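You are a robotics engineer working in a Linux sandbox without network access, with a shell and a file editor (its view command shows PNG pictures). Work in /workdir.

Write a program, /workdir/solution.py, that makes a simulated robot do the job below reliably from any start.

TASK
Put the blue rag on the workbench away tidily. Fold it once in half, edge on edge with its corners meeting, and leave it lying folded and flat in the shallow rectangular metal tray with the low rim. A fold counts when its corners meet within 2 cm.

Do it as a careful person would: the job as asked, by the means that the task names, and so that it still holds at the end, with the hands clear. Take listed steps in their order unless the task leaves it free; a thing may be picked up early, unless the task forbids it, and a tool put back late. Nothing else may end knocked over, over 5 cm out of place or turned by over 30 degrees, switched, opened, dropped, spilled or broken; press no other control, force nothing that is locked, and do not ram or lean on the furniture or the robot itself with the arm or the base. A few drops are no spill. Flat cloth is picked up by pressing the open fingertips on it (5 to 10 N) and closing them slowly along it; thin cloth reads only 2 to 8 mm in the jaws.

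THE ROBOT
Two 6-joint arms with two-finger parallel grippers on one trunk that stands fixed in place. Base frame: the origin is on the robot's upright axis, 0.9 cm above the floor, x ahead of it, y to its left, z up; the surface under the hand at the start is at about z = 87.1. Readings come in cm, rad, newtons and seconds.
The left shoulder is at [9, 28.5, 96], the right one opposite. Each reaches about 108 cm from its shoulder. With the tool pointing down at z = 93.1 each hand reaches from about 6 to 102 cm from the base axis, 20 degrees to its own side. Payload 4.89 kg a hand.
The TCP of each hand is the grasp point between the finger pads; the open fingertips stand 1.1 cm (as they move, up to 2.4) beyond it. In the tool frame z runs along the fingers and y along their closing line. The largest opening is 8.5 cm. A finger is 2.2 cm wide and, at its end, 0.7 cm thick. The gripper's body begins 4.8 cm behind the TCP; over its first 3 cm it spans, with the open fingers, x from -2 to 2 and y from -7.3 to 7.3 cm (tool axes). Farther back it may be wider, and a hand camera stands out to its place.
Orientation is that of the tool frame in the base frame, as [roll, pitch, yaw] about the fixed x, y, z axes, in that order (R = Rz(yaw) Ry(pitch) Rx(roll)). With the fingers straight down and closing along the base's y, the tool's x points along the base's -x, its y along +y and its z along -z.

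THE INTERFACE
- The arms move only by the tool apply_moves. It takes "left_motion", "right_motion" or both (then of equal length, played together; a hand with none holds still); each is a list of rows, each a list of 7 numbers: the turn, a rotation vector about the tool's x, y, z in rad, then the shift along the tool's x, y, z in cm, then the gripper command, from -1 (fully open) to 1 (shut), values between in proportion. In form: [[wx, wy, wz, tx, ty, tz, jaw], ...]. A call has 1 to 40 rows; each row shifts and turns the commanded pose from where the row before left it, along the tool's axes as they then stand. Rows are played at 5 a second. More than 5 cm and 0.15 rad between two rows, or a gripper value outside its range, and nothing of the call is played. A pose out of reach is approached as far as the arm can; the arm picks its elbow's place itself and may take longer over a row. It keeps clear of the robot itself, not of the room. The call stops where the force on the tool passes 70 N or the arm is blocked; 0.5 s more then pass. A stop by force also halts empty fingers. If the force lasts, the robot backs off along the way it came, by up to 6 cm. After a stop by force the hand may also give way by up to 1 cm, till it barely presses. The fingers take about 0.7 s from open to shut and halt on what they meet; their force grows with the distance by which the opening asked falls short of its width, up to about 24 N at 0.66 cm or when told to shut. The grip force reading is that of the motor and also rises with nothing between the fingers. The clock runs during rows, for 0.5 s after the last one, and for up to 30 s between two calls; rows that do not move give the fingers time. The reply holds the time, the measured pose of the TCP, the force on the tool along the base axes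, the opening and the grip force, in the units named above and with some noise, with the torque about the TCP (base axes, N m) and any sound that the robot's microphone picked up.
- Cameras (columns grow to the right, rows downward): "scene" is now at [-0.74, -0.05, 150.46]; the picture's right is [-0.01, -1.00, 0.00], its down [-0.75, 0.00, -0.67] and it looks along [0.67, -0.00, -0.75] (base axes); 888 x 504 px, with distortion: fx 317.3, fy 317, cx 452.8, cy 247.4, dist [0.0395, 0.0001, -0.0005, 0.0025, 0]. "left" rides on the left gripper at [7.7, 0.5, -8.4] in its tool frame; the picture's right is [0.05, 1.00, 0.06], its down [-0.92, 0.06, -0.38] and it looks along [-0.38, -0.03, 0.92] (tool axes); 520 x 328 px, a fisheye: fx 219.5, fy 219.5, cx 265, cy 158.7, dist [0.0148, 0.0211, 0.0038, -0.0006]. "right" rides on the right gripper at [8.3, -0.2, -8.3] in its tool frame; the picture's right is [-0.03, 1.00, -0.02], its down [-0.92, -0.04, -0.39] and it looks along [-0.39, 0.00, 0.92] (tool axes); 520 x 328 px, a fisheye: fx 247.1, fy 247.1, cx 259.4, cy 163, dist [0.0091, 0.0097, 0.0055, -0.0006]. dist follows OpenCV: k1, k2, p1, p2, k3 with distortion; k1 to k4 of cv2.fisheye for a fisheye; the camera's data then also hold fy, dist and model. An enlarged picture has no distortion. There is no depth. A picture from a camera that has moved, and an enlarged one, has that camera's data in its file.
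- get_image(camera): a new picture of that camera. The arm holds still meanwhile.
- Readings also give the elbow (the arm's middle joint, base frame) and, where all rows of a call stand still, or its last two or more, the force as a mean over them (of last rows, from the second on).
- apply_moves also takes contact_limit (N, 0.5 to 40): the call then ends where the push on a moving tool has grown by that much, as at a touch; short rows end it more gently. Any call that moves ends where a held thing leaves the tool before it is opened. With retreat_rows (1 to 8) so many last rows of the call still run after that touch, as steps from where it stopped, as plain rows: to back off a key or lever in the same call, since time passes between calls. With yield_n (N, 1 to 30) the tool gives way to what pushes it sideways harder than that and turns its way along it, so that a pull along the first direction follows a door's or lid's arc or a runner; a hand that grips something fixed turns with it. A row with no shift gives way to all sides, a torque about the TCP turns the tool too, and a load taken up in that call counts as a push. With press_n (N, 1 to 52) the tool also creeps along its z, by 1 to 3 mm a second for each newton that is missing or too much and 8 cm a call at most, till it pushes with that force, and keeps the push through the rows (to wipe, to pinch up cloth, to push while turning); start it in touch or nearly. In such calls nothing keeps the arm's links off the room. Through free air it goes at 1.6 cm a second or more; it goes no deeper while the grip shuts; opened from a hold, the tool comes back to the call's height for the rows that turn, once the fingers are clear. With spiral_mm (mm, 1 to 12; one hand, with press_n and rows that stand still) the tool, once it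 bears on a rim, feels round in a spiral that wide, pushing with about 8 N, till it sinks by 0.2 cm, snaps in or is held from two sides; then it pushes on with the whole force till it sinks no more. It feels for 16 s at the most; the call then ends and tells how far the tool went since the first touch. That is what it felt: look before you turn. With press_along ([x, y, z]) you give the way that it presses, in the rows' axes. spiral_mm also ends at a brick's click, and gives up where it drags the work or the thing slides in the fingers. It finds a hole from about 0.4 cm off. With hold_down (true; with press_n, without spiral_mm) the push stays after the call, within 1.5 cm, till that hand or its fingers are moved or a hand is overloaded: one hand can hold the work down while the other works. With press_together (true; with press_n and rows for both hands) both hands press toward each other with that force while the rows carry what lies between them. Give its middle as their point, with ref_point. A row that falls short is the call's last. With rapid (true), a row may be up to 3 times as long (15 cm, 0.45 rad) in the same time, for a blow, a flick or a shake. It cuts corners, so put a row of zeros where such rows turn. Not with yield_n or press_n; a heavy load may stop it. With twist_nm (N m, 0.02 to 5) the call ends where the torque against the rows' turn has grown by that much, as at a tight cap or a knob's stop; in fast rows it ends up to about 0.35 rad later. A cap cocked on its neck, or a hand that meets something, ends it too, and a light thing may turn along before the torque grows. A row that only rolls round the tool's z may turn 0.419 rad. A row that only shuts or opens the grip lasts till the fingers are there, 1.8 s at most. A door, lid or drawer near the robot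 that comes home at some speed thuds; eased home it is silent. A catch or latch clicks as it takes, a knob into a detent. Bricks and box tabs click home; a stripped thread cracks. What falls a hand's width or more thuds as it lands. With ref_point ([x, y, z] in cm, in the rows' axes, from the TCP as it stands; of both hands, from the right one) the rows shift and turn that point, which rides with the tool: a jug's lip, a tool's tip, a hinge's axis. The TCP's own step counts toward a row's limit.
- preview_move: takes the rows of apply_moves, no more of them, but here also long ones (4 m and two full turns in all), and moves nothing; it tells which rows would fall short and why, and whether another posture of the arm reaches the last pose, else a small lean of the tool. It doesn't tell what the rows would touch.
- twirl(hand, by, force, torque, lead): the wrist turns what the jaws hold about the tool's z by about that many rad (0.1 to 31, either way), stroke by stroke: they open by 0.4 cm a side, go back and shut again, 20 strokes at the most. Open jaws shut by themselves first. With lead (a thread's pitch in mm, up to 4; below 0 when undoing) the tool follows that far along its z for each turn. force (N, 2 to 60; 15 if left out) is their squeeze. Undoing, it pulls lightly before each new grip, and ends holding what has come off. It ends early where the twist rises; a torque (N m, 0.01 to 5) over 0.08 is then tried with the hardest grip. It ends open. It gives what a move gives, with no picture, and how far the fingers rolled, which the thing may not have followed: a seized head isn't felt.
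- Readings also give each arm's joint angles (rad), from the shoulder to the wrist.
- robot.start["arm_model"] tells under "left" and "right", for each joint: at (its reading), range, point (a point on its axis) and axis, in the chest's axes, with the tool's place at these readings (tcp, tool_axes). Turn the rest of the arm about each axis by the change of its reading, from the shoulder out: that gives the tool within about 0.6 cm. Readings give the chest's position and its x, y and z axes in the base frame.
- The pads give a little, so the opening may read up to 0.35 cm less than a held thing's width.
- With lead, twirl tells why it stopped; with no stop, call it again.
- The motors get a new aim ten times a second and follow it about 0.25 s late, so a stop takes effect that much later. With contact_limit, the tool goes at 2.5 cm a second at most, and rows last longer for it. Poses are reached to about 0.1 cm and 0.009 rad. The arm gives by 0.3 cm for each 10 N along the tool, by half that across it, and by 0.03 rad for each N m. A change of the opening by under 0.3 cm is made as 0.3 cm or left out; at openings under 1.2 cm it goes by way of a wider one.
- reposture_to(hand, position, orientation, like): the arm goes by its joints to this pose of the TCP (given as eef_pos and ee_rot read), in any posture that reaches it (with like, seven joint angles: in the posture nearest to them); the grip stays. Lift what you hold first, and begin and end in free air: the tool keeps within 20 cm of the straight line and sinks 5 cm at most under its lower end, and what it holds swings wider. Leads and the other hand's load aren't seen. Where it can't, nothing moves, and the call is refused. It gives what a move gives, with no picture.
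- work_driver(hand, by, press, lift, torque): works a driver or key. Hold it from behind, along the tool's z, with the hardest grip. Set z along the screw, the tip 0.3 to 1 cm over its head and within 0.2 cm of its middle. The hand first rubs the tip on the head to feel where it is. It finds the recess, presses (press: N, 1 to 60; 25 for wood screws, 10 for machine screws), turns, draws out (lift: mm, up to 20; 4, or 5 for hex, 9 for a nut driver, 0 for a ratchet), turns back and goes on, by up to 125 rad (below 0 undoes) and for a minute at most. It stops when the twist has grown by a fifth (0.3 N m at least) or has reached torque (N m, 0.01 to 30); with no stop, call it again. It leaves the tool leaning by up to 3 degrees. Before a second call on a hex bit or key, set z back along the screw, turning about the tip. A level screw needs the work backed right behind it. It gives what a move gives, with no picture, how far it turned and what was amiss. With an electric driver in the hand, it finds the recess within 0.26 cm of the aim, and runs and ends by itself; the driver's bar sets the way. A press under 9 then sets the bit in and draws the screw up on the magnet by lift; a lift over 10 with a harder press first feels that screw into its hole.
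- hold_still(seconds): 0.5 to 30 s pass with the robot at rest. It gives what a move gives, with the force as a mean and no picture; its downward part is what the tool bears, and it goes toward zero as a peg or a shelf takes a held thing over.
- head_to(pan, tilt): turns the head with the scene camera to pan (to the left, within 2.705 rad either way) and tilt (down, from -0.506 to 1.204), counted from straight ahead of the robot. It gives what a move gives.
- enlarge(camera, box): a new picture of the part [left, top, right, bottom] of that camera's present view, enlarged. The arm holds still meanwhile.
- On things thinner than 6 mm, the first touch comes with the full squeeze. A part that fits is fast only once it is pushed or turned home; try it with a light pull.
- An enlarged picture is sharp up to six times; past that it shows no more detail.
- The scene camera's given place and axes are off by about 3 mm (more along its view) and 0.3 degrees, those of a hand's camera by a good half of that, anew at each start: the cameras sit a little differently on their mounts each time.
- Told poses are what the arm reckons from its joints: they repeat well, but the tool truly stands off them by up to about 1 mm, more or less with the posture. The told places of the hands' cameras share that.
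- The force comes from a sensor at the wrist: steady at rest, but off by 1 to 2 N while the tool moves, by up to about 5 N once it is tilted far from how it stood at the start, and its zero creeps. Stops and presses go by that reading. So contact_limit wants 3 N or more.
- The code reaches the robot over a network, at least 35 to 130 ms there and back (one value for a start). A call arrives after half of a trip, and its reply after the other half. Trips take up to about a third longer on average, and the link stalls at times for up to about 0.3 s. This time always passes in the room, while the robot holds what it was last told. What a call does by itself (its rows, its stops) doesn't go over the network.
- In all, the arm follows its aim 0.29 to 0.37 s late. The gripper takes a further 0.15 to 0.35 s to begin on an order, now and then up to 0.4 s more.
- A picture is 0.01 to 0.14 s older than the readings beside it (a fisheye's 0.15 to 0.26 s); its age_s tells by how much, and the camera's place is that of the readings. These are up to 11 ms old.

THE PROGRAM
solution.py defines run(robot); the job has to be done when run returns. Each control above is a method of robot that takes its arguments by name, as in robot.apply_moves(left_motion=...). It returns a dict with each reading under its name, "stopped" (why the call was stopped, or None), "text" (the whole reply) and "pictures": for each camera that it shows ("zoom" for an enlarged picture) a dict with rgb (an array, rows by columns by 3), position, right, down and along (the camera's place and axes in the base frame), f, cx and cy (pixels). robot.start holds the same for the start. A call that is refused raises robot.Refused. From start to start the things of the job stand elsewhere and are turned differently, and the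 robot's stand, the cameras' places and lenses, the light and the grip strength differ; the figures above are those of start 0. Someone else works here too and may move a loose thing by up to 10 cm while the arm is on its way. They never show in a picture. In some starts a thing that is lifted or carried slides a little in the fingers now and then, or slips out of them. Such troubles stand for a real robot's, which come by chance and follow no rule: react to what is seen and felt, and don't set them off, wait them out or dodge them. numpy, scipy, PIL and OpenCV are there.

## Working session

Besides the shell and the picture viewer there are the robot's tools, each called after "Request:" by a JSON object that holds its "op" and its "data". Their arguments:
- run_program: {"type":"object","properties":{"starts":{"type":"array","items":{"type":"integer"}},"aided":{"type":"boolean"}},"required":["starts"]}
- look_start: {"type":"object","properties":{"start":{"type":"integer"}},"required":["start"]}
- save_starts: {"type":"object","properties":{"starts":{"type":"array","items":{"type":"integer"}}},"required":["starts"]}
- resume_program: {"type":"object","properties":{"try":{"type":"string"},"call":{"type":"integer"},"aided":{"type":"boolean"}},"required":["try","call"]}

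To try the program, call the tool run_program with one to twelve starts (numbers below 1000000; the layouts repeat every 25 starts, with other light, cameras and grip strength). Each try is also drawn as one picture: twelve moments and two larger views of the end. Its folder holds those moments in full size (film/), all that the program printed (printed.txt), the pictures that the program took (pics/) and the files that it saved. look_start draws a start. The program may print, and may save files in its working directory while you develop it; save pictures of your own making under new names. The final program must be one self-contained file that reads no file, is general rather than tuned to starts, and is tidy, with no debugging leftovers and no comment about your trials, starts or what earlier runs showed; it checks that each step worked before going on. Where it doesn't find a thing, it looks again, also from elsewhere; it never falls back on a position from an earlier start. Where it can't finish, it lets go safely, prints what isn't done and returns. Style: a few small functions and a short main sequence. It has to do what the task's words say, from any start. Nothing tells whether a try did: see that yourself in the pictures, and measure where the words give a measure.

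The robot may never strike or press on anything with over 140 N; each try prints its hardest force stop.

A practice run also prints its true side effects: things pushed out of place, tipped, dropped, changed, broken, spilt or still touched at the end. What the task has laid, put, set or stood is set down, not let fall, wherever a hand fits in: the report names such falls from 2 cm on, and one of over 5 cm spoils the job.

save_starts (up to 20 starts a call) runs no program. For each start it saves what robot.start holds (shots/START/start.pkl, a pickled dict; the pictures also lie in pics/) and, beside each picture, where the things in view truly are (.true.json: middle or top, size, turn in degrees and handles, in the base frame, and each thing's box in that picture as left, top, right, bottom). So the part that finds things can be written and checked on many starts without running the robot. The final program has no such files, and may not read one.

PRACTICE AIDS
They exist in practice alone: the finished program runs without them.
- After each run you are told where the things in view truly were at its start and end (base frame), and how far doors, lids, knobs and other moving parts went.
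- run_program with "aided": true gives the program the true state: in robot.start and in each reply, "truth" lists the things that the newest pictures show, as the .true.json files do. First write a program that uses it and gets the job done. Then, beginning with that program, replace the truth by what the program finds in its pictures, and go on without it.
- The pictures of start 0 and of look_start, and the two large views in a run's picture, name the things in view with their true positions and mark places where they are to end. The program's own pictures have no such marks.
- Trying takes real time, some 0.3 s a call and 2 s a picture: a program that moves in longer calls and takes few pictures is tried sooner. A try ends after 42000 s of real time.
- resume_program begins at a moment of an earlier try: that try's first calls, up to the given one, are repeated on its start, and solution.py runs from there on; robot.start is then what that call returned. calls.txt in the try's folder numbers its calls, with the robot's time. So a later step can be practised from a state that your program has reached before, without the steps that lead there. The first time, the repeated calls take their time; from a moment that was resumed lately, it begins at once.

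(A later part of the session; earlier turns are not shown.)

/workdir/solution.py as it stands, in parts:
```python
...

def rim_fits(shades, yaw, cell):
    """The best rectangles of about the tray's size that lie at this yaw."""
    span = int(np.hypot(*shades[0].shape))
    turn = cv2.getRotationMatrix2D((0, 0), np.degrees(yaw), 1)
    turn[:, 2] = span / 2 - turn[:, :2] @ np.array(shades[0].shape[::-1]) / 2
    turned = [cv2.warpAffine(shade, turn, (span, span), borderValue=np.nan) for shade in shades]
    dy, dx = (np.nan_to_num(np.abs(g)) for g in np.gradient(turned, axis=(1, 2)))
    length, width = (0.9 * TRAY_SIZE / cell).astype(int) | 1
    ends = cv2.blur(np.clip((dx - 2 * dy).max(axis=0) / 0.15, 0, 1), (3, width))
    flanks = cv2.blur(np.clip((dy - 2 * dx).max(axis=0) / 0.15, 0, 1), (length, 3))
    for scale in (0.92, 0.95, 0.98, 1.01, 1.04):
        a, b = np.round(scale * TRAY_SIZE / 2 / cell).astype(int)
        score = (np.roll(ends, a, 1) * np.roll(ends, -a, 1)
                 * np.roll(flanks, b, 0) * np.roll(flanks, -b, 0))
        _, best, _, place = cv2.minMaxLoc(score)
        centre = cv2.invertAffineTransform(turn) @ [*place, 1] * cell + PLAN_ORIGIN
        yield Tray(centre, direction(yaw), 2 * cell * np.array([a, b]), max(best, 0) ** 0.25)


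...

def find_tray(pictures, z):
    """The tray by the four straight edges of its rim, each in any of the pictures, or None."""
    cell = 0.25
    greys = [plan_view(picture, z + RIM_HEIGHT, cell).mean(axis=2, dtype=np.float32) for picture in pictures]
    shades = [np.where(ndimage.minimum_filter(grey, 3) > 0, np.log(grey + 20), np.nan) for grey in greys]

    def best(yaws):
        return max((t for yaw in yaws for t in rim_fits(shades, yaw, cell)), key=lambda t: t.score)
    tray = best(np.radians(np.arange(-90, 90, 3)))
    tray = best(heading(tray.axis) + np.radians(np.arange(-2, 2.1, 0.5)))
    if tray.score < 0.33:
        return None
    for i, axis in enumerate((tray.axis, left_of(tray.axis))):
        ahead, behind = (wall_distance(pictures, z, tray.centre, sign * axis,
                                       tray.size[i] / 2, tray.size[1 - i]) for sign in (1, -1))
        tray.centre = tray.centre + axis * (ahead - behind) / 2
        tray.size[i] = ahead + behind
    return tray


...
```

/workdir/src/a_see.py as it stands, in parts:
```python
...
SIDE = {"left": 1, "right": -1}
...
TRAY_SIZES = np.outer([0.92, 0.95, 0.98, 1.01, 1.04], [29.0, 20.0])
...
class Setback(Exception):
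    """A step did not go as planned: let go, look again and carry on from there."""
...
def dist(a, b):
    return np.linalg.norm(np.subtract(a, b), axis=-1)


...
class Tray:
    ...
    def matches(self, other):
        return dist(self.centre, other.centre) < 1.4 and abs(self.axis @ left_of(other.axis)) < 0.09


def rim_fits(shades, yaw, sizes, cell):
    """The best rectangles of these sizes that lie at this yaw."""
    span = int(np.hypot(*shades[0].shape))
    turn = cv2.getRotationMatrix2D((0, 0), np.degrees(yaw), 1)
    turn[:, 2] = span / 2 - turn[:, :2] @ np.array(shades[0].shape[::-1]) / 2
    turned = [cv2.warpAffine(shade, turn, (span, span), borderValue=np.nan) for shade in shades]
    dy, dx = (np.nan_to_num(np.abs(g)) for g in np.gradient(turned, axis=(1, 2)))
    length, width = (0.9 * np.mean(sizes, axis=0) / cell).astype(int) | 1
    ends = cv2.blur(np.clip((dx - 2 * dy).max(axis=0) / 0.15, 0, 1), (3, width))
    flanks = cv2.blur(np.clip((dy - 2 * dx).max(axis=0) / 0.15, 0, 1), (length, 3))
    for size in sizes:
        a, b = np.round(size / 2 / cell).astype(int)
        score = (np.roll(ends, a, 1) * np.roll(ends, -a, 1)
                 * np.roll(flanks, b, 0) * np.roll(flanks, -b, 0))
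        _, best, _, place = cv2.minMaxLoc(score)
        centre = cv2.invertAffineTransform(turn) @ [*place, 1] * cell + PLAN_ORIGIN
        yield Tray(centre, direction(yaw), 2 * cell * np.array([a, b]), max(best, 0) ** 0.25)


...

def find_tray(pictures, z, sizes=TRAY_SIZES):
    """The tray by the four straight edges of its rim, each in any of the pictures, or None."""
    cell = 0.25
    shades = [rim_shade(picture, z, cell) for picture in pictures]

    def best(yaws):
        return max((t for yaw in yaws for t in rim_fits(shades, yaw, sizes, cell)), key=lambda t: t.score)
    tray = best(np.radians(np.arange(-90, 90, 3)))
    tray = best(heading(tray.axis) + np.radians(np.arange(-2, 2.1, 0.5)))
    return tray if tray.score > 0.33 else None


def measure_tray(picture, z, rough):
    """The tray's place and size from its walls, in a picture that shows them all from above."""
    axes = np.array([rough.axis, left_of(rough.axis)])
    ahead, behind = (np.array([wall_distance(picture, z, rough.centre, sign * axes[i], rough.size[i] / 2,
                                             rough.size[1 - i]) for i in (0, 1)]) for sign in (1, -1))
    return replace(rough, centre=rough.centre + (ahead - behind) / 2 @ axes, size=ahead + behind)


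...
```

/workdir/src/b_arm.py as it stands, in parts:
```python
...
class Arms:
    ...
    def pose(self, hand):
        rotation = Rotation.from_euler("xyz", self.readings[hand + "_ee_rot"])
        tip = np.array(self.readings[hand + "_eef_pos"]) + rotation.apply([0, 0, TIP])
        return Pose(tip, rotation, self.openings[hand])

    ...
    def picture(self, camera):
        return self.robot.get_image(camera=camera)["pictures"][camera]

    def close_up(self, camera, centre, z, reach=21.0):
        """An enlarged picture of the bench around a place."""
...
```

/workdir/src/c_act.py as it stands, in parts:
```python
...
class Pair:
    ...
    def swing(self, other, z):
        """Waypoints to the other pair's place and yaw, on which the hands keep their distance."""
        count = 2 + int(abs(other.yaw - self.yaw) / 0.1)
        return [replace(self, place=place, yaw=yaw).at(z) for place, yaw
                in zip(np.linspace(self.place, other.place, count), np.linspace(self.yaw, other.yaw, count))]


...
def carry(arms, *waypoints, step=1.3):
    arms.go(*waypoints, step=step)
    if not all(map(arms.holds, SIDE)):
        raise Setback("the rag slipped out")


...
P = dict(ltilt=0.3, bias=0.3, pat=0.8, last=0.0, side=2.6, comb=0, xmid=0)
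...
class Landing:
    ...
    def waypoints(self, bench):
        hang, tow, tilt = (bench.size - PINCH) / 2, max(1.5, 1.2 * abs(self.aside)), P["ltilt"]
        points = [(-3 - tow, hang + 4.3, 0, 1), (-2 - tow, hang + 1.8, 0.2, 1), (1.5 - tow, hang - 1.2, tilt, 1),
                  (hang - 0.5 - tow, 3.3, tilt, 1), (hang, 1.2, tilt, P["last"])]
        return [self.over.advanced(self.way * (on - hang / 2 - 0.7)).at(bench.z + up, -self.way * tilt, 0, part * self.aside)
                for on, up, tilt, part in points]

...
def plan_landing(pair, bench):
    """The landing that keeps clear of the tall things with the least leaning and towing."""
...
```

```bash
cd /workdir && cat src/b_arm.py && cat src/c_act.py
```

```text
# ---------------------------------------------------------------- the arms

TIP = 2.4        # from the TCP to the ends of the shut fingers
WIDEST = 8.5
LIMB = 40.85     # mean length of the upper arm and the forearm


@dataclass
class Pose:
    tip: np.ndarray
    rotation: Rotation
    opening: float

    @property
    def tcp(self):
        return self.tip - self.rotation.apply([0, 0, TIP])

    def moved(self, shift=0.0, opening=None):
        return Pose(self.tip + shift, self.rotation, self.opening if opening is None else opening)


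def lean(toward, angle):
    """The turn that swings the fingertips toward a level direction."""
    return Rotation.from_rotvec(at_height(-angle * left_of(toward), 0))


def fingers_down(yaw=0.0):
    """Fingers closing across the direction yaw, with the camera behind them."""
    return Rotation.from_euler("xyz", [np.pi, 0, np.pi + yaw])


def shoulder(hand):
    return np.array([6.0, 42.0 * SIDE[hand], 96.0])


def arm_joints(hand, pose):
    """The centres of the elbow and of the three wrist joints."""
    fingers = pose.rotation.apply(UP)
    last = pose.tcp - 24.2 * fingers
    out = (last - shoulder(hand))[:2]
    swing = heading(out) + SIDE[hand] * np.arcsin(13.4 / max(13.4, np.linalg.norm(out)))
    across = at_height(left_of(direction(swing)), 0)
    middle = last - 10 * unit(np.cross(fingers, across))
    first = middle + 12.7 * SIDE[hand] * across
    half = (first - shoulder(hand)) / 2
    rise = np.sqrt(max(0, LIMB ** 2 - half @ half))
    return shoulder(hand) + half + rise * unit(np.cross(half, across)), first, middle, last


def spare_reach(hand, pose):
    return 2 * LIMB - 1.2 - dist(arm_joints(hand, pose)[1], shoulder(hand))


def spheres(*rods):
    """Centres and radii of spheres that fill rods given as (one end, other end, radius)."""
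    starts, ends, radii = zip(*rods)
    return np.linspace(starts, ends, 14).reshape(-1, 3), np.tile(radii, 14)


def gripper_rods(pose):
    """The gripper's body, its camera and its knuckles."""
    x, y, z = pose.rotation.as_matrix().T
    body = pose.tcp - 11 * z
    return [(body - 15 * z, body + 2 * z, 4.2), (body - 4.5 * x, body + 8.5 * x + 1.6 * z, 2.2),
            (body + 4 * (z - y), body + 4 * (z + y), 2)]


def arm_spheres(hand, pose):
    elbow, first, middle, last = arm_joints(hand, pose)
    return spheres((elbow, first, 4), (first, middle, 4), (1.2 * middle - 0.2 * last, last, 4),
                   *gripper_rods(pose))


def gap(a, b):
    return (cdist(a[0], b[0]) - a[1][:, None] - b[1]).min(initial=np.inf)


def room(poses):
    """What is to spare between the arms, in reach, and in the grippers' height over their tips."""
    spare = [gap(arm_spheres(*a), arm_spheres(*b)) - 2.2 for a, b in combinations(poses.items(), 2)]
    for hand, pose in poses.items():
        centres, radii = spheres(*gripper_rods(pose))
        spare += [spare_reach(hand, pose), (centres[:, 2] - radii).min() - pose.tip[2] - 2]
    return spare


def eased(poses, axes=np.eye(3)[:2], most=1.1, tries=1):
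    """The poses, leant about the axes as little as leaves room everywhere, or None."""
    def leant(angles):
        spins = Rotation.from_rotvec(angles.reshape(len(poses), -1) @ axes)
        return {hand: Pose(pose.tip, spin * pose.rotation, pose.opening)
                for (hand, pose), spin in zip(poses.items(), spins)}
    if min(room(poses)) > -0.3:
        return poses
    count = len(poses) * len(axes)
    for k in range(tries):
        best = minimize(lambda a: a @ a, 0.3 * np.sin(k * np.arange(1, count + 1) ** 2), method="SLSQP",
                        bounds=[(-most, most)] * count, tol=1e-3, options={"maxiter": 15},
                        constraints={"type": "ineq", "fun": lambda a: room(leant(a))})
        if min(room(leant(best.x))) > -0.3:
            return leant(best.x)
    return None


def steps_between(start, end, step):
    """Poses by hand at even steps from start, which is left out, to end."""
    spins = {hand: (start[hand].rotation.inv() * end[hand].rotation).as_rotvec() for hand in end}
    count = 1 + int(max(max(dist(start[hand].tip, end[hand].tip) / step, np.linalg.norm(spin) / 0.12)
                        for hand, spin in spins.items()))
    return [{hand: Pose(start[hand].tip + part * (end[hand].tip - start[hand].tip),
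                        start[hand].rotation * Rotation.from_rotvec(part * spin), end[hand].opening)
             for hand, spin in spins.items()} for part in np.arange(1, count + 1) / count]


def row_between(a, b):
    spin = (a.rotation.inv() * b.rotation).as_rotvec()
    shift = a.rotation.inv().apply(b.tcp - a.tcp)
    return [float(v) for v in (*spin, *shift, 1 - 2 * b.opening / WIDEST)]


class Arms:
    """Moves the hands through poses of the base frame and keeps the latest readings."""

    def __init__(self, robot):
        self.robot = robot
        self.readings = robot.start
        self.openings = dict.fromkeys(SIDE, WIDEST)

    def pose(self, hand):
        rotation = Rotation.from_euler("xyz", self.readings[hand + "_ee_rot"])
        tip = np.array(self.readings[hand + "_eef_pos"]) + rotation.apply([0, 0, TIP])
        return Pose(tip, rotation, self.openings[hand])

    def poses(self):
        return {hand: self.pose(hand) for hand in SIDE}

    def holds(self, hand):
        return self.openings[hand] == 0 and self.readings[hand + "_grip_width"] > 0.07

    def path(self, waypoints, step):
        now = {hand: self.pose(hand) for hand in waypoints[0]}
        return [now] + [poses for a, b in zip([now, *waypoints], waypoints) for poses in steps_between(a, b, step)]

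    def move(self, *waypoints, step=4.0, **options):
        """Passes through waypoints, each a pose by hand; tells why it stopped, or None."""
        path = self.path(waypoints, step)
        for first in range(0, len(path) - 1, 40):
            part = path[first:first + 41]
            rows = {hand + "_motion": [row_between(a[hand], b[hand]) for a, b in zip(part, part[1:])]
                    for hand in path[0]}
            self.readings = self.robot.apply_moves(**rows, **options)
            self.openings.update({hand: pose.opening for hand, pose in part[-1].items()})
            if self.readings["stopped"]:
                break
        return self.readings["stopped"]

    def go(self, *waypoints, step=3.5):
        """A move through free air, which has to arrive."""
        waypoints = [eased(poses, tries=5) for poses in waypoints]
        if all(waypoints):
            waypoints = [eased(poses, tries=5) for poses in self.path(waypoints, step)[1:]]
        if not all(waypoints):
            raise Setback("a place is out of reach")
        stopped = self.move(*waypoints)
        if stopped or any(dist(self.pose(h).tip, p.tip) > 1.5 for h, p in waypoints[-1].items()):
            raise Setback(stopped or "a hand did not get where it was sent")

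    def picture(self, camera):
        return self.robot.get_image(camera=camera)["pictures"][camera]

    def close_up(self, camera, centre, z, reach=21.0):
        """An enlarged picture of the bench around a place."""
        whole = self.picture(camera)
        around = centre + reach * np.array(list(product((-1, 0, 1), repeat=2)))
        pixels = np.clip(project(whole, at_height(around, z)), 0, whole["rgb"].shape[1::-1])
        box = [int(v) for v in (*pixels.min(axis=0), *pixels.max(axis=0))]
        return self.robot.enlarge(camera=camera, box=box)["pictures"]["zoom"]


# ---------------------------------------------------------------- looking

@dataclass
class Bench:
    """What has been learnt about this workbench and what was last seen on it."""
    z: float                      # height of its top
    spot: np.ndarray              # where the rag first lay, so there is room to spread it
    size: float                   # the rag's side
    rag_place: np.ndarray         # where to look for the rag first
    rag: Rag = None
    tray: Tray = None
    obstacles: np.ndarray = None
    crease: np.ndarray = None     # the way from the hems to the fold, as the rag was laid down
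    twist: float = 0.0            # of the hands in the latest grip
    spreads: int = 0


def viewing_pose(hand, target, z, aside=0.0):
    """A pose whose camera sees the bench around the target, clear of the fingers."""
    for angle in np.arange(0.05, 0.7, 0.05):
        rotation = lean(AHEAD, angle) * fingers_down()
        tip = at_height(target + [0, aside], z) - rotation.apply([2.4, 0, 28.8])
        pose = Pose(tip, rotation, WIDEST)
        if spare_reach(hand, pose) > 0:
            break
    return pose


def parked(hand, z):
    return Pose(np.array([52.0, 34.0 * SIDE[hand], z + 28]), fingers_down(), WIDEST)


def spot_rag(arms, z):
    """The rag's rough place by the head camera, which looks around until it shows."""
    for pan, tilt in ((-0.1, 0.7), (0.3, 0.8), (-0.5, 0.8), (0.0, 1.0)):
        arms.robot.head_to(pan=pan, tilt=tilt)
        pictures = [arms.picture(camera) for camera in ("scene", *SIDE)]
        for other in pictures[1:]:
            rag = find_rag([pictures[0], other], z)
            if rag:
                return rag.centre
        arms.go({hand: parked(hand, z) for hand in SIDE})
    raise Setback("the rag is not to be seen on the bench")


def rag_pictures(arms, near, z):
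    """Close-ups from both hands, taken again until they are centred on the rag."""
    for _ in range(4):
        arms.go({hand: viewing_pose(hand, near, z, 12 * SIDE[hand]) for hand in SIDE})
        pictures = [arms.close_up(hand, near, z) for hand in SIDE]
        rag = find_rag(pictures, z)
        if rag and dist(rag.centre, near) < 3.5:
            return pictures
        near = rag.centre if rag else spot_rag(arms, z)
    raise Setback("there is no clear view of the rag")


def survey(arms):
    z = BENCH_HEIGHTS.mean()
    pictures = rag_pictures(arms, spot_rag(arms, z), z)
    z = stereo_height(pictures, BENCH_HEIGHTS, 0.5)
    z = stereo_height(pictures, z + np.arange(-0.5, 0.6, 0.1), 0.25) - 0.4
    rag = find_rag(pictures, z)
    size = np.clip(np.sort(rag.sides)[2] + 0.4, 0.92 * RAG_SIZE, 1.08 * RAG_SIZE)
    return Bench(z, (rag.outline.min(axis=0) + rag.outline.max(axis=0)) / 2, size, rag.centre)


def look_at_tray(arms, bench):
    """Sights the tray from the hand or the head, then measures it from straight above."""
    rough = bench.tray
    for lookout in ([0, -30], [-8, -40], [8, -20], [0, 15]):
        for camera in ("right", "scene"):
            rough = rough or find_tray([arms.picture(camera)], bench.z)
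        near = rough.centre if rough else bench.spot + lookout
        arms.go({"left": parked("left", bench.z), "right": viewing_pose("right", near, bench.z)})
        rough = find_tray([arms.close_up("right", near, bench.z)], bench.z)
        if rough and dist(rough.centre, near) < 5:
            return rough
    raise Setback("the tray is not to be seen")


def look(arms, bench):
    bench.tray = look_at_tray(arms, bench)
    bench.obstacles = find_obstacles(arms.picture("right"), bench.z)
    bench.rag = find_rag(rag_pictures(arms, bench.rag_place, bench.z + 0.2), bench.z + 0.2)
    bench.rag_place = bench.rag.centre


def misfit(picture, rag, z):
    """The area near a hand's camera where the rag is not as it was seen before."""
    view = plan_view(picture, z)
    near = dist(plan_grid(), picture["position"][:2]) < 17
    slack = np.ones((9, 9), np.uint8)
    appeared = (blueness(view) > 0.2) & blue_mask(picture, z + 2.5) & (cv2.dilate(rag.mask, slack) == 0)
    vanished = (blueness(view) < -0.05) & (view.max(axis=2) > 110) & (cv2.erode(rag.mask, slack) > 0)
    return ((appeared | vanished) & near).sum() * CELL ** 2


def is_open(bench):
    """Whether the rag lies as a full square; creases that outlast several spreads are put up with."""
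    rag, slack = bench.rag, min(2.2, 1.0 + 0.3 * bench.spreads)
    return (np.ptp(rag.sides) < slack and rag.skew() < slack + 0.4
            and rag.raggedness() < slack + 0.5 and rag.area > 0.85 * bench.size ** 2)


def is_folded(bench):
    """Whether the outline is that of half the rag, which it is only while the corners meet."""
    rag, size = bench.rag, bench.size
    short, _, long, _ = np.sort(rag.sides)
    return (bench.crease is not None and short > size / 2 - 2.5 and long > size - 2.5
            and rag.width < size / 2 + 2 and rag.length < size + 2 and rag.raggedness() < 2.2)


# ---------------------------------------------------------------- handling cloth

PINCH = 3.0   # the opening from which the fingers gather the cloth


@dataclass
class Pair:
    """Both hands side by side, moving as one; yaw is the way that the pair faces.

    With no twist the hands close along the line between them, with a quarter turn across it.
    """
    place: np.ndarray
    yaw: float
    span: float
    twist: float = 0.0
    tilt: float = 0.0

    @classmethod
    def between(cls, left, right, inset, **more):
        return cls((left + right) / 2, heading(left_of(right - left)), dist(left, right) - 2 * inset, **more)

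    def advanced(self, ahead):
        return replace(self, place=self.place + ahead * direction(self.yaw))

    def at(self, z, tilt=0.0, opening=0.0, aside=0.0):
        along = direction(self.yaw)
        span = self.span - (0 if self.twist else PINCH - opening)   # the inner fingers stay put
        rotation = lean(along, self.tilt + tilt) * fingers_down(self.yaw + self.twist)
        return {hand: Pose(at_height(self.place + (aside + side * span / 2) * left_of(along), z), rotation, opening)
                for hand, side in SIDE.items()}

    def standing(self, z, opening):
        """Poses that set both fingertips of each hand down at once, or None."""
        closing = left_of(direction(self.yaw + self.twist))
        tightest = eased(self.at(z + 4), at_height([closing], 0), 0.5, tries=4)
        return tightest and {hand: Pose(pose.tip + 1.1 * abs(tightest[hand].rotation.as_matrix()[2, 0]) * UP,
                                        tightest[hand].rotation, opening)
                             for hand, pose in self.at(z, opening=opening).items()}

    def swing(self, other, z):
        """Waypoints to the other pair's place and yaw, on which the hands keep their distance."""
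        count = 2 + int(abs(other.yaw - self.yaw) / 0.1)
        return [replace(self, place=place, yaw=yaw).at(z) for place, yaw
                in zip(np.linspace(self.place, other.place, count), np.linspace(self.yaw, other.yaw, count))]


def shifted(poses, shift=0.0, opening=None):
    return {hand: pose.moved(shift, opening) for hand, pose in poses.items()}


def can_pinch(bench, pair):
    """Whether both hands reach, clear of the tall things and of the tray's rim."""
    poses = pair.standing(bench.z, PINCH) if abs(pair.yaw) < 2.4 and pair.yaw + pair.twist > -2.8 else None
    return poses and all(gap(spheres(*gripper_rods(pose)), (bench.obstacles, 0)) > 0.8
                         and abs(bench.tray.margin(pose.tip[:2])) > 2 for pose in poses.values())


def touch_down(arms, bench, pair, opening):
    """Lowers the hands until they feel the bench, which also tells its height."""
    poses = pair.standing(bench.z, opening)
    if not poses:
        raise Setback("a place is out of reach")
    arms.go(shifted(poses, (0.7 + 0.8 * opening) * UP))
    if not arms.move(shifted(poses, -2 * UP), step=0.4, contact_limit=4):
        raise Setback("the fingers felt no bench")
    above = np.mean([arms.pose(hand).tip[2] - pose.tip[2] for hand, pose in poses.items()])
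    if above > 1.4:
        raise Setback("a hand met something above the rag")
    bench.z += above


def slide_fingers(arms, pair, openings, force):
    """Presses the fingertips on the rag and slides them through these openings."""
    now = arms.poses()
    start = pair.at(0, opening=now["left"].opening)
    steps = [{hand: now[hand].moved(pose.tip - start[hand].tip, opening)
              for hand, pose in pair.at(0, opening=opening).items()} for opening in openings]
    arms.move(*[now] * 5, *steps, steps[-1], press_n=force)


def pinch(arms, bench, pair):
    """Shuts the fingers slowly along the rag, so that it rises between them."""
    arms.go(shifted(pair.standing(bench.z, PINCH), 18 * UP))
    touch_down(arms, bench, pair, PINCH)
    if max(misfit(arms.picture(hand), bench.rag, bench.z) for hand in SIDE) > 12:
        raise Setback("the rag has moved")
    bench.twist, bench.crease = pair.twist, None
    slide_fingers(arms, pair, [2.6, 2.15, 1.7, 1.25, 0], force=7)
    if not all(map(arms.holds, SIDE)):
        unpinch(arms, pair)
        raise Setback("the fingers caught no cloth")


def unpinch(arms, pair):
    """Opens the fingers along the bench, which smooths the gathered cloth out again."""
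    slide_fingers(arms, pair, [1.3, 1.8, 2.3, 2.8, 3.3, 3.9, 3.9], force=5)


def carry(arms, *waypoints, step=1.3):
    arms.go(*waypoints, step=step)
    if not all(map(arms.holds, SIDE)):
        raise Setback("the rag slipped out")


def rise(arms, z):
    arms.go({hand: pose.moved(max(0, z + 18 - pose.tip[2]) * UP) for hand, pose in arms.poses().items()}, step=2.5)


def let_go(arms, bench):
    """Trails the rag, if it is still held, onto its free spot, and lifts the hands clear."""
    holder = next(filter(arms.holds, SIDE), None)
    rise(arms, bench.z + (14 if holder else 0))
    if holder:
        bench.rag_place = bench.spot
        rest = {hand: parked(hand, bench.z) for hand in SIDE}
        arms.go(*({**rest, holder: Pose(at_height(bench.spot + [-2, out * SIDE[holder]], bench.z + up),
                                        fingers_down(bench.twist), opening)}
                  for out, up, opening in ((-13, 32, 0), (-13, 26, 0), (4, 6, 0), (11, 1.5, 0))), step=2)
        arms.go({holder: arms.pose(holder).moved(opening=PINCH)})
        rise(arms, bench.z)


# ---------------------------------------------------------------- spreading

def edge_grips(bench):
    """Grips at two corners that may be the ends of one edge: (doubt, pair, way to the rag's body)."""
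    rag, size = bench.rag, bench.size
    wide = rag.inner_angles(6.0)
    for i, j in permutations(rag.corners, 2):
        ends = rag.outline[[i, j]]
        between = np.roll(rag.outline, -i, axis=0)[:(j - i) % len(rag.outline) + 1]
        bend = np.abs((between - ends[0]) @ unit(left_of(ends[1] - ends[0]))).max()
        odd = sum(max(0, abs(a[k] - 1.53) - 0.2) for k in (i, j) for a in (rag.angles, wide))
        doubt = abs(dist(*ends) - size) + max(0, bend - 1) + 5 * odd
        for way, tilt in ((1, 0.0), (-1, 0.35)) if 14 < dist(*ends) < size + 1.5 else ():
            pair = Pair.between(*ends[::way], inset=P["side"], tilt=tilt).advanced(way * (1.2 - tilt))
            yield doubt + 0.8 * abs(pair.yaw) + way * (1.2 if bench.spreads or P["comb"] else -0.35), pair, way


def spread(arms, bench):
    """Hangs the rag from two neighbouring corners, so that it falls open, and lays it out.

    Held by its far edge it is drawn up over the bench's front edge, which combs out a tucked corner.
    """
    for _, pair, way in sorted(edge_grips(bench), key=lambda grip: grip[0]):
        if can_pinch(bench, pair):
            break
    else:
        raise Setback("no two corners of the rag can be taken")
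    pinch(arms, bench, pair)
    z, size = bench.z, bench.size
    bench.rag_place = bench.spot - 2.5 * AHEAD
    end = replace(pair, place=bench.rag_place, yaw=0.0).advanced(way * (1 - size / 2))
    if way > 0:
        points = ((18, size + 1.5, 0), (size + 1, size - 0.5, 0.5), (12, size - 11.5, 0.5), (2.5, 3, 0.2), (0, 0.7, 0))
    else:
        points = ((-size - 11, size + 1.5, 0), (-size - 11, 11, -0.5), (-18, 5, -0.5), (-2.5, 3, -0.2), (0, 1, 0))
    carry(arms, pair.advanced(3 * way).at(z + 10),
          *pair.advanced(6 * way).swing(end.advanced(points[0][0]), z + points[0][1]), step=2)
    carry(arms, *(end.advanced(ahead).at(z + up, tilt) for ahead, up, tilt in points))
    touch_down(arms, bench, end, 0)
    unpinch(arms, end)
    rise(arms, z)
    bench.spreads += 1


# ---------------------------------------------------------------- folding into the tray

P = dict(ltilt=0.3, bias=0.3, pat=0.8, last=0.0, side=2.6, comb=0, xmid=0)


@dataclass
class Landing:
    """A way to lay the doubled rag across the tray: hems first, then paid out and towed in."""
    over: Pair     # above the tray's middle
    way: int       # whether the hands then go forward or backward
    aside: float   # they come down so far along the tray, and are towed to its middle once they are low

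    def waypoints(self, bench):
        hang, tow, tilt = (bench.size - PINCH) / 2, max(1.5, 1.2 * abs(self.aside)), P["ltilt"]
        points = [(-3 - tow, hang + 4.3, 0, 1), (-2 - tow, hang + 1.8, 0.2, 1), (1.5 - tow, hang - 1.2, tilt, 1),
                  (hang - 0.5 - tow, 3.3, tilt, 1), (hang, 1.2, tilt, P["last"])]
        return [self.over.advanced(self.way * (on - hang / 2 - 0.7)).at(bench.z + up, -self.way * tilt, 0, part * self.aside)
                for on, up, tilt, part in points]

    def clearance(self, poses, bench):
        """How near the grippers and the rag that trails from them are to the tall things."""
        left, right = (poses[hand].tip for hand in SIDE)
        beyond, hang = 2.5 * unit(left - right), (bench.size - PINCH) / 2
        drop = min(hang, left[2] - bench.z)
        fall = at_height(self.way * direction(self.over.yaw) * (drop - hang), -drop)
        rods = [(top, top + fall, 0.5) for top in np.linspace(left + beyond, right - beyond, 12)]
        for pose in poses.values():
            rods += [(pose.tip, pose.tip - pose.rotation.apply(9 * UP), 3), *gripper_rods(pose)]
        return gap(spheres(*rods), (bench.obstacles, 0))

    def cost(self, bench):
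        wanted = self.waypoints(bench)
        found = list(takewhile(bool, map(eased, wanted)))
        if len(found) < len(wanted):
            return np.inf
        leaning = max((a[hand].rotation.inv() * b[hand].rotation).magnitude()
                      for a, b in zip(wanted, found) for hand in SIDE)
        nearest = min(self.clearance(poses, bench)
                      for a, b in zip(found, found[1:]) for poses in steps_between(a, b, 1.5))
        return leaning + 0.1 * abs(self.over.yaw) + 0.1 * abs(self.aside) + max(0, 1.8 - nearest)


def plan_landing(pair, bench):
    """The landing that keeps clear of the tall things with the least leaning and towing."""
    yaws = [heading(sign * left_of(bench.tray.axis)) for sign in (1, -1)]
    landings = [Landing(replace(pair, place=bench.tray.centre, yaw=yaw), way, aside)
                for yaw, way, aside in product(yaws, (1, -1), np.arange(-6, 7, 1.5)) if -1.2 < yaw < 2.4]
    best = min(landings, key=lambda landing: landing.cost(bench))
    if best.cost(bench) > 3.5:
        raise Setback("there is no clear way into the tray")
    return best


def crease_grip(bench):
    """A grip at both ends of the line along which the rag is, or can be, folded; or None."""
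    quad = bench.rag.quad
    if is_folded(bench):
        lines = [quad[np.argsort(quad @ bench.crease)[2:]] - 0.8 * bench.crease]
    else:
        middles = (quad + np.roll(quad, -1, axis=0)) / 2
        lines = [middles[::2], middles[1::2]][::-1 if bench.spreads or P["xmid"] else 1]
    pairs = (Pair.between(*ends, inset=2.0, twist=-np.pi / 2) for line in lines for ends in permutations(line))
    return next((pair for pair in pairs if can_pinch(bench, pair)), None)


def carry_to_tray(arms, bench, pair, landing):
    """Brings the hanging rag to where its landing begins, and follows the tray if that has moved."""
    for _ in range(4):
        start = np.mean([pose.tip for pose in landing.waypoints(bench)[0].values()], axis=0)
        before, pair = pair, replace(landing.over, place=start[:2])
        carry(arms, *before.swing(pair, start[2]), step=2)
        tray = find_tray([arms.picture(camera) for camera in SIDE], bench.z)
        if not tray:
            break
        if tray.matches(bench.tray):
            return landing
        bench.tray = tray
        landing = plan_landing(pair, bench)
    raise Setback("the tray is not where it was")


def fold_into_tray(arms, bench, pair):
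    """Lifts the rag by its midline, so that the halves hang together, and lays them in the tray."""
    landing = plan_landing(pair, bench)
    pair = pair.advanced(-P["bias"] * landing.way)   # the upper half comes out a little longer
    pinch(arms, bench, pair)
    landing = carry_to_tray(arms, bench, pair, landing)
    bench.rag_place = bench.tray.centre
    carry(arms, *landing.waypoints(bench))
    bench.crease = landing.way * direction(landing.over.yaw)
    poses, on = arms.poses(), at_height(bench.crease, 0)
    arms.go(shifted(poses, 0.3 * on + 0.6 * UP, 2.2))
    arms.go(shifted(poses, 1.3 * on + 4 * UP, 2.2), step=1.8)
    if P["pat"]:
        arms.go(shifted(poses, 4 * UP))
        arms.move(shifted(poses, -P["pat"] * UP), step=0.4, contact_limit=3)
    rise(arms, bench.z)
    arms.go(replace(pair, place=bench.spot, yaw=0.0).at(bench.z + 25, opening=WIDEST))


# ---------------------------------------------------------------- the job

def run(robot):
    arms = Arms(robot)
    bench = survey(arms)
    for _ in range(8):
        try:
            look(arms, bench)
            if is_folded(bench) and bench.tray.margin(bench.rag.outline) > -0.3:
                break
            pair = (is_open(bench) or is_folded(bench)) and crease_grip(bench)
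            if pair:
                fold_into_tray(arms, bench, pair)
            else:
                spread(arms, bench)
        except (Setback, robot.Refused) as setback:
            print("Setback:", setback)
            let_go(arms, bench)
```

```bash
cd /workdir; cat dev/build.sh; cat dev/hook.py; cat dev/var.py; cat dev/dry.py; cat dev/l.sh; cat dev/st.sh; ls dev
```

```text
#!/bin/bash
# build.sh -> final; build.sh dev/hook.py [...] -> with logging
cd /workdir; cat src/a_see.py src/b_arm.py src/c_act.py "$@" > solution.py; python3 -c "import solution"


# ================= development hook
import pickle as _pk, traceback as _tb, re as _re
np.set_printoptions(precision=1, suppress=True, linewidth=250)
def _log(*a):
    with open("log.txt", "a") as f: f.write(" ".join(map(str, a)) + "\n")
class _Spy:
    def __init__(s, r): s.r = r; s.start = r.start; s.Refused = r.Refused; s.n = 0; s.seen = None
    def __getattr__(s, name):
        def call(**kw):
            rep = getattr(s.r, name)(**kw); s.n += 1
            if name == "apply_moves":
                hs = [h for h in SIDE if h + "_motion" in kw]
                _log(f"  {s.n} t={rep['time']} n={len(kw[hs[0]+'_motion'])}", {k: v for k, v in kw.items() if "motion" not in k} or "",
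                     *[f"{h[0]}{rep[h+'_eef_pos']} F{np.array(rep[h+'_ft_force'])} w{rep[h+'_grip_width']} g{rep[h+'_grip_force']}" for h in hs],
                     *[l[:150] for l in rep["text"].split("head pan")[-1].split("\n")[1:] if "as was asked" not in l and not l.startswith("truth")], *_re.findall(r"sound.*", rep["text"]))
            if "truth" in rep:
                t = [x for x in rep["truth"] if x["name"] == "blue rag"]
                if t and str(t[0]["own_corners"]) != s.seen:
                    t = t[0]; s.seen = str(t["own_corners"]); C = np.array(t["own_corners"]); d = dist(C, np.roll(C, -1, 0)); d = min(d[::2], d[1::2], key=sum); _log(f"  {s.n} TRUE", t["own_corners"], "h%.1f" % (t["top_z"] - C[:, 2].min()), t["lies_open"], "MEET", d)
            return rep
        return call
def _wrap(name, show):
    f = globals()[name]
    def g(*a, **k):
        if show is None: _log(name.upper())
        r = f(*a, **k)
        if show: _log(name, show(r, *a))
        return r
    globals()[name] = g
_looks = []
def _show_rag(r, *a):
    return r and f"c{r.centre} A{r.area:.0f} sides{r.sides} box {r.length:.1f}x{r.width:.1f} rag{r.raggedness():.1f} skew{r.skew():.1f} ang{np.degrees(r.angles[r.corners]).astype(int)}"
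def _keep(p, arms, near, z, *a):
    _looks.append((p, near, z, arms.robot.seen)); _pk.dump(_looks, open("looks.pkl", "wb")); return len(_looks) - 1
_wrap("look", lambda r, arms, b: _show_rag(b.rag) + f" open {is_open(b)} folded {is_folded(b)} margin {b.tray.margin(b.rag.outline):.1f} z {b.z:.1f} size {b.size:.1f}"); _wrap("rag_pictures", _keep)
_wrap("misfit", lambda r, *a: np.round(r, 1))
_wrap("plan_landing", lambda r, p, b: f"yaw {r.over.yaw:.2f} way {r.way} aside {r.aside} cost {r.cost(b):.2f}"); _wrap("find_tray", lambda r, *a: r and f"{r.centre} {np.degrees(heading(r.axis)):.0f} {r.size} {r.score:.2f}")
for _n in ("spread", "fold_into_tray", "let_go", "draw_out"):
    if _n in globals(): _wrap(_n, None)
_pinch = pinch; _st = {}
_fit = fold_into_tray
def fold_into_tray(arms, bench, pair):
    _fit(arms, bench, pair)
    if arms.robot.seen:
        C0, p = _st["C"], _st["pair"]; C1 = np.array(eval(arms.robot.seen)); way = _st["way"]
        a = (C0[:, :2] - p.place) @ direction(p.yaw); l = (C0[:, :2] - p.place) @ left_of(direction(p.yaw)); out = []
        for sd in (1, -1):
            top, under = np.argmax(sd * l - way * a), np.argmax(sd * l + way * a); d = C1[top] - C1[under]
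            out.append(np.array([abs(a[top]) - abs(a[under]), -d[:2] @ bench.crease, d[:2] @ left_of(bench.crease) * way * sd, d[2], np.linalg.norm(d)]))
        _log(f"STAT yaw {p.yaw:.1f} way {way} aside {_st['aside']} spreads {bench.spreads} L", out[0], "R", out[1])
_wrap("plan_landing", lambda r, *a: _st.update(way=r.way, aside=r.aside) or "")
def pinch(arms, bench, pair):
    _st.update(pair=pair, C=np.array(eval(arms.robot.seen or "[]")))
    _log(f"PINCH {pair.place} yaw {pair.yaw:.2f} span {pair.span:.1f} tilt {pair.tilt}"); _pinch(arms, bench, pair)
_print = print
def print(*a): _log("PRINT", *a); _print(*a)
_run = run
def run(robot):
    t = [x for x in robot.start.get("truth", []) if x["name"] == "blue rag"]
    if t and "VAR" in globals():
        k = int(np.argmin(dist(_LAYOUTS, np.array(t[0]["own_corners"])[[0, 2], :2].ravel()))); P.update(VAR.get(k, {})); _log("VAR", k, VAR.get(k))
    try: _run(_Spy(robot))
    except Exception as e:
        _log(_tb.format_exc()); print("EXC", repr(e)[:200])
_LAYOUTS = [[61.4, -3.4, 82.7, 23.2], [60.1, -16.3, 85.6, 6.4], [61.8, -9.9, 73.9, -0.9], [63.7, -0.2, 84.5, 26.9], [62.1, -14.2, 85.8, 7.7], [65.4, -12.8, 87.2, 13.0], [67.8, -12.8, 91.5, 11.8], [64.6, -1.9, 79.4, 11.0], [68.2, -0.4, 89.0, 26.7], [65.9, -11.3, 89.6, 13.2], [71.1, -7.0, 86.4, 23.1], [64.6, -12.4, 89.1, 11.4], [66.2, -11.0, 90.2, 12.8]]

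VAR = {0: dict(far=1), 4: dict(far=1), 3: dict(xmid=1), 8: dict(xmid=1), 11: dict(xmid=1)}
_is_open, _edge_grips = is_open, edge_grips
def is_open(b): return _is_open(b) and not (P.get("far") and b.spreads == 0)
def edge_grips(*a): return [g for g in _edge_grips(*a) if not P.get("far") or g[2] < 0]
exec(open('dev/mock.py').read())
sys.path.insert(0,'dev'); from pic import load
if len(sys.argv)>1: P.update(eval(sys.argv[1]))
for d in sorted(glob.glob('runs/013_*'))+['runs/012_start26','runs/011_start8','runs/010_start12']:
    k=int(d.split('start')[1])%25; tray,z=truth_of(k); z-=.1
    L=pickle.load(open(d+'/looks.pkl','rb')); rag=find_rag(L[1][0],L[1][2]); m=Mock(z); t0=time.time()
    pic=min(map(load,glob.glob(d+'/pics/*right.png')),key=lambda p:dist(p['position'],at_height(tray.centre-[12,0],z+39)))
    b=Bench(z,(rag.outline.min(0)+rag.outline.max(0))/2,24,rag.centre,rag,tray,find_obstacles(pic,z)); a=Arms(m); find_tray=lambda *a:tray
    G=[(round(g[0],1),round(g[1].yaw,1),g[2],bool(can_pinch(b,g[1]))) for g in sorted(edge_grips(b),key=lambda g:g[0])[:3]]
    try:
        spread(a,b); rag.quad=b.spot+np.array([[-14.7,-11.7],[8.7,-11.7],[8.7,11.7],[-14.7,11.7]]); p=crease_grip(b); t1=time.time(); l=plan_landing(p,b); t1=time.time()-t1
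        fold_into_tray(a,b,p); r=f'ok yaw {l.over.yaw:.2f} way {l.way} aside {l.aside} cost {l.cost(b):.2f} t{t1:.1f}'
    except Setback as e: r=repr(e)
    print(k,len(b.obstacles),str(G).replace('np.float64',''),r,m.rows,round(m.worst,1),round(m.lean,2),round(time.time()-t0,1))
#!/bin/bash
# l.sh NNN : short logs of a run
for d in /workdir/runs/$1_start${2:-*}; do echo "== ${d##*/}"; grep -v "^  File\|^    \|^rag_pictures\|^Traceback\|^$\|^FOLD\|^SPREAD" $d/log.txt | awk '!/^  [0-9]+ t=/ || /stopped|sound/' | awk '/TRUE/{t=$0; next} /^misfit/{m=m" "$2; t=""; next} /^find_tray/{f=f" "$NF; next} {if(t&&n++)print t; t=""; print} END{print "misfit" m " tray" f}' | cut -c1-200; done
#!/bin/bash
# st.sh NNN: per end [planned top-under, across top-under, along (neg = top shorter), dz, distance]
for d in /workdir/runs/$1_start${2:-*}; do f=$d/log.txt; echo "${d##*_start} $(grep STAT $f | cut -c6- | tr -s ' ') $(grep TRUE $f | tail -1 | grep -o ' h[0-9.]*') $(grep '^look' $f | tail -1 | grep -o 'box.*rag[0-9.]*\|margin [-0-9.]*' | tr '\n' ' ') $(grep PRINT $f | tr '\n' ' ')"; done
base.py
build.sh
dry.py
e1.py
e2.py
e3.py
e4.py
e5.py
e6.py
e7.py
feas.py
feas2.py
feas3.py
geo.py
hook.py
hov.py
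kin.py
l.sh
looks.py
m.sh
m1.png
m2.png
m3.png
m3.py
mk.sh
mock.py
mont.py
pic.py
pick.py
raw.py
s.png
sheet.py
src_v1
src_v2
src_v3
st.sh
t1.py
t2.py
t3.py
t4.py
t5.py
t6.py
t7.py
v1.py
v2.py
v3.py
var.py
which.py
x.py
```

```bash
cd /workdir && cp -r src dev/src_v4 && python3 - <<'E'
import re
a=open('src/a_see.py').read(); c=open('src/c_act.py').read()
def rep(s,o,n):
    assert s.count(o)==1,(o,s.count(o)); return s.replace(o,n)
a=rep(a,"dist(self.centre, other.centre) < 1.4 and","dist(self.centre, other.centre) < 1.7 and")
a=rep(a,'''def rim_fits(shades, yaw, sizes, cell):
    """The best rectangles of these sizes that lie at this yaw."""''','''def rim_fits(shades, yaw, cell):
    """The best tray-sized rectangles that lie at this yaw."""''')
a=rep(a,"(0.9 * np.mean(sizes, axis=0) / cell)","(0.9 * TRAY_SIZES.mean(axis=0) / cell)")
a=rep(a,"for size in sizes:","for size in TRAY_SIZES:")
a=rep(a,"def find_tray(pictures, z, sizes=TRAY_SIZES):","def find_tray(pictures, z):")
a=rep(a,"rim_fits(shades, yaw, sizes, cell))","rim_fits(shades, yaw, cell))")
c=rep(c,'''        rough = find_tray([arms.close_up("right", near, bench.z)], bench.z)
        if rough and dist(rough.centre, near) < 5:
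            return rough
''','''        picture = arms.close_up("right", near, bench.z)
        rough = find_tray([picture], bench.z)
        if rough and dist(rough.centre, near) < 5:
            return measure_tray(picture, bench.z, rough)
''')
c=rep(c,'''    for _ in range(4):
        start = np.mean([pose.tip for pose in landing.waypoints(bench)[0].values()], axis=0)
        before, pair = pair, replace(landing.over, place=start[:2])
        carry(arms, *before.swing(pair, start[2]), step=2)
        tray = find_tray([arms.picture(camera) for camera in SIDE], bench.z)
        if not tray:
            break
        if tray.matches(bench.tray):
            return landing
        bench.tray = tray
        landing = plan_landing(pair, bench)
    raise Setback("the tray is not where it was")
''','''    for looks_left in (2, 1, 0):
        start = np.mean([pose.tip for pose in landing.waypoints(bench)[0].values()], axis=0)
        before, pair = pair, replace(landing.over, place=start[:2])
        carry(arms, *before.swing(pair, start[2]), step=2)
        tray = looks_left and find_tray([arms.picture(camera) for camera in SIDE], bench.z)
        if not tray or tray.matches(bench.tray):
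            return landing
        bench.tray = tray
        landing = plan_landing(pair, bench)
''')
c=rep(c,'lines = [middles[::2], middles[1::2]][::-1 if bench.spreads or P["xmid"] else 1]','lines = sorted([middles[::2], middles[1::2]], key=lambda line: np.ptp(line[:, 0]))')
c=rep(c,'max(1.5, 1.2 * abs(self.aside))','max(5.5, 1.2 * abs(self.aside))')
c=rep(c,'min(2.2, 1.0 + 0.3 * bench.spreads)','1.6 if bench.spreads < 2 else 2.4')
open('src/a_see.py','w').write(a); open('src/c_act.py','w').write(c)
E
grep -n "middles" src/c_act.py dev/src_v3/c_act.py; dev/build.sh dev/hook.py; cat dev/mock.py; python3 dev/dry.py
```

```text
src/c_act.py:340:        middles = (quad + np.roll(quad, -1, axis=0)) / 2
src/c_act.py:341:        lines = sorted([middles[::2], middles[1::2]], key=lambda line: np.ptp(line[:, 0]))
# kinematic stand-in for dry runs of the motion code
import sys,time,pickle,glob
exec(open('/workdir/src/a_see.py').read()+open('/workdir/src/b_arm.py').read()+open('/workdir/src/c_act.py').read())
np.set_printoptions(precision=1,suppress=True,linewidth=200)
class Mock:
    class Refused(Exception): pass
    def __init__(s,z):
        s.z=z; s.p={h:np.array([70.,14*SIDE[h],119]) for h in SIDE}; s.R={h:fingers_down() for h in SIDE}; s.w=dict.fromkeys(SIDE,8.5); s.start=s.rep(None); s.rows=0; s.worst=9; s.lean=0
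    def rep(s,st):
        r={"stopped":st,"text":""}
        for h in SIDE: r.update({h+"_eef_pos":s.p[h].copy(),h+"_ee_rot":s.R[h].as_euler("xyz"),h+"_grip_width":max(.2,s.w[h]),h+"_grip_force":20})
        return r
    def apply_moves(s,**k):
        hs=[h for h in SIDE if h+"_motion" in k]; n=len(k[hs[0]+"_motion"]); assert 0<n<=40
        for i in range(n):
            s.rows+=1
            for h in hs:
                r=np.array(k[h+"_motion"][i]); assert np.linalg.norm(r[:3])<=.15 and np.linalg.norm(r[3:6])<=5 and abs(r[6])<=1,r
                s.p[h]=s.p[h]+s.R[h].apply(r[3:6]); s.R[h]=s.R[h]*Rotation.from_rotvec(r[:3]); s.w[h]=(1-r[6])*4.25
            P={h:Pose(s.p[h]+s.R[h].apply([0,0,TIP]),s.R[h],0) for h in SIDE}
            s.worst=min(s.worst,min(room(P))); s.lean=max(s.lean,*[np.arccos(min(1,-s.R[h].apply(UP)[2])) for h in SIDE])
            if "contact_limit" in k and any(P[h].tip[2]<s.z for h in hs): return s.rep("touch")
        return s.rep(None)
def truth_of(k):
    import json
    T=[t for f in glob.glob(f'/workdir/shots/{k}/pics/*.true.json') for t in (lambda j:j['things'] if isinstance(j,dict) else j)(json.load(open(f)))]
    t=[t for t in T if t['name']=='hatch lid pan' and 'top' in t][0]
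    return Tray(np.array(t['top'][:2]),direction(np.radians(t['yaw'])),np.array([28.6,19.6]),1),t['top'][2]
misfit=lambda *a:0
Arms.picture=lambda *a:None
0 1126 [((0.2), (0.1), 1, True), ((1.0), (0.1), -1, True), ((1.6), (-1.5), 1, True)] ok yaw 1.52 way -1 aside 6.0 cost 1.03 t1.8 236 -0.0 0.5 4.2
2 1242 [((-0.0), (0.0), 1, True), ((1.6), (1.6), 1, True), ((2.2), (-1.5), -1, True)] ok yaw 1.38 way -1 aside 6.0 cost 0.96 t1.7 230 -0.0 0.5 4.1
3 925 [((0.0), (0.1), 1, True), ((0.9), (0.1), -1, True), ((1.6), (-1.4), 1, True)] ok yaw 1.62 way -1 aside 4.5 cost 0.88 t1.8 236 -0.3 0.5 4.4
4 2161 [((0.1), (-0.0), 1, True), ((2.7), (-0.2), -1, True), ((3.0), (-1.7), 1, True)] ok yaw 1.69 way -1 aside 4.5 cost 1.15 t2.0 236 -0.1 0.5 4.8
5 1674 [((0.1), (0.1), 1, True), ((1.6), (-1.5), 1, True), ((2.4), (1.6), -1, True)] ok yaw -0.17 way 1 aside 0.0 cost 0.48 t1.5 226 -0.0 0.5 3.4
6 1347 [((0.1), (0.0), 1, True), ((0.7), (0.0), -1, True), ((1.3), (1.6), 1, False)] ok yaw 0.28 way 1 aside 0.0 cost 0.47 t1.6 229 -0.0 0.52 3.8
7 1236 [((0.4), (0.1), 1, True), ((1.9), (1.7), 1, True), ((2.4), (-1.4), -1, True)] ok yaw 1.62 way -1 aside 1.5 cost 0.68 t1.7 238 -0.2 0.5 4.0
10 1054 [((0.6), (0.2), 1, True), ((1.7), (0.3), -1, True), ((2.1), (1.9), 1, False)] ok yaw 1.69 way -1 aside 3.0 cost 1.14 t1.6 241 -0.1 0.61 4.2
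1 1533 [((-0.1), (-0.1), 1, True), ((0.8), (-0.1), -1, True), ((1.4), (1.5), 1, True)] ok yaw 1.40 way -1 aside 4.5 cost 1.09 t1.8 232 -0.1 0.5 4.3
8 814 [((0.2), (0.1), 1, True), ((1.0), (0.1), -1, True), ((1.7), (-1.4), 1, True)] ok yaw 1.75 way -1 aside 4.5 cost 0.97 t2.2 237 -0.3 0.59 5.3
12 1197 [((0.6), (-0.0), -1, True), ((1.3), (1.6), 1, True), ((2.0), (-1.6), -1, True)] ok yaw 1.17 way -1 aside 0.0 cost 0.21 t1.2 254 -0.2 0.35 3.0
```

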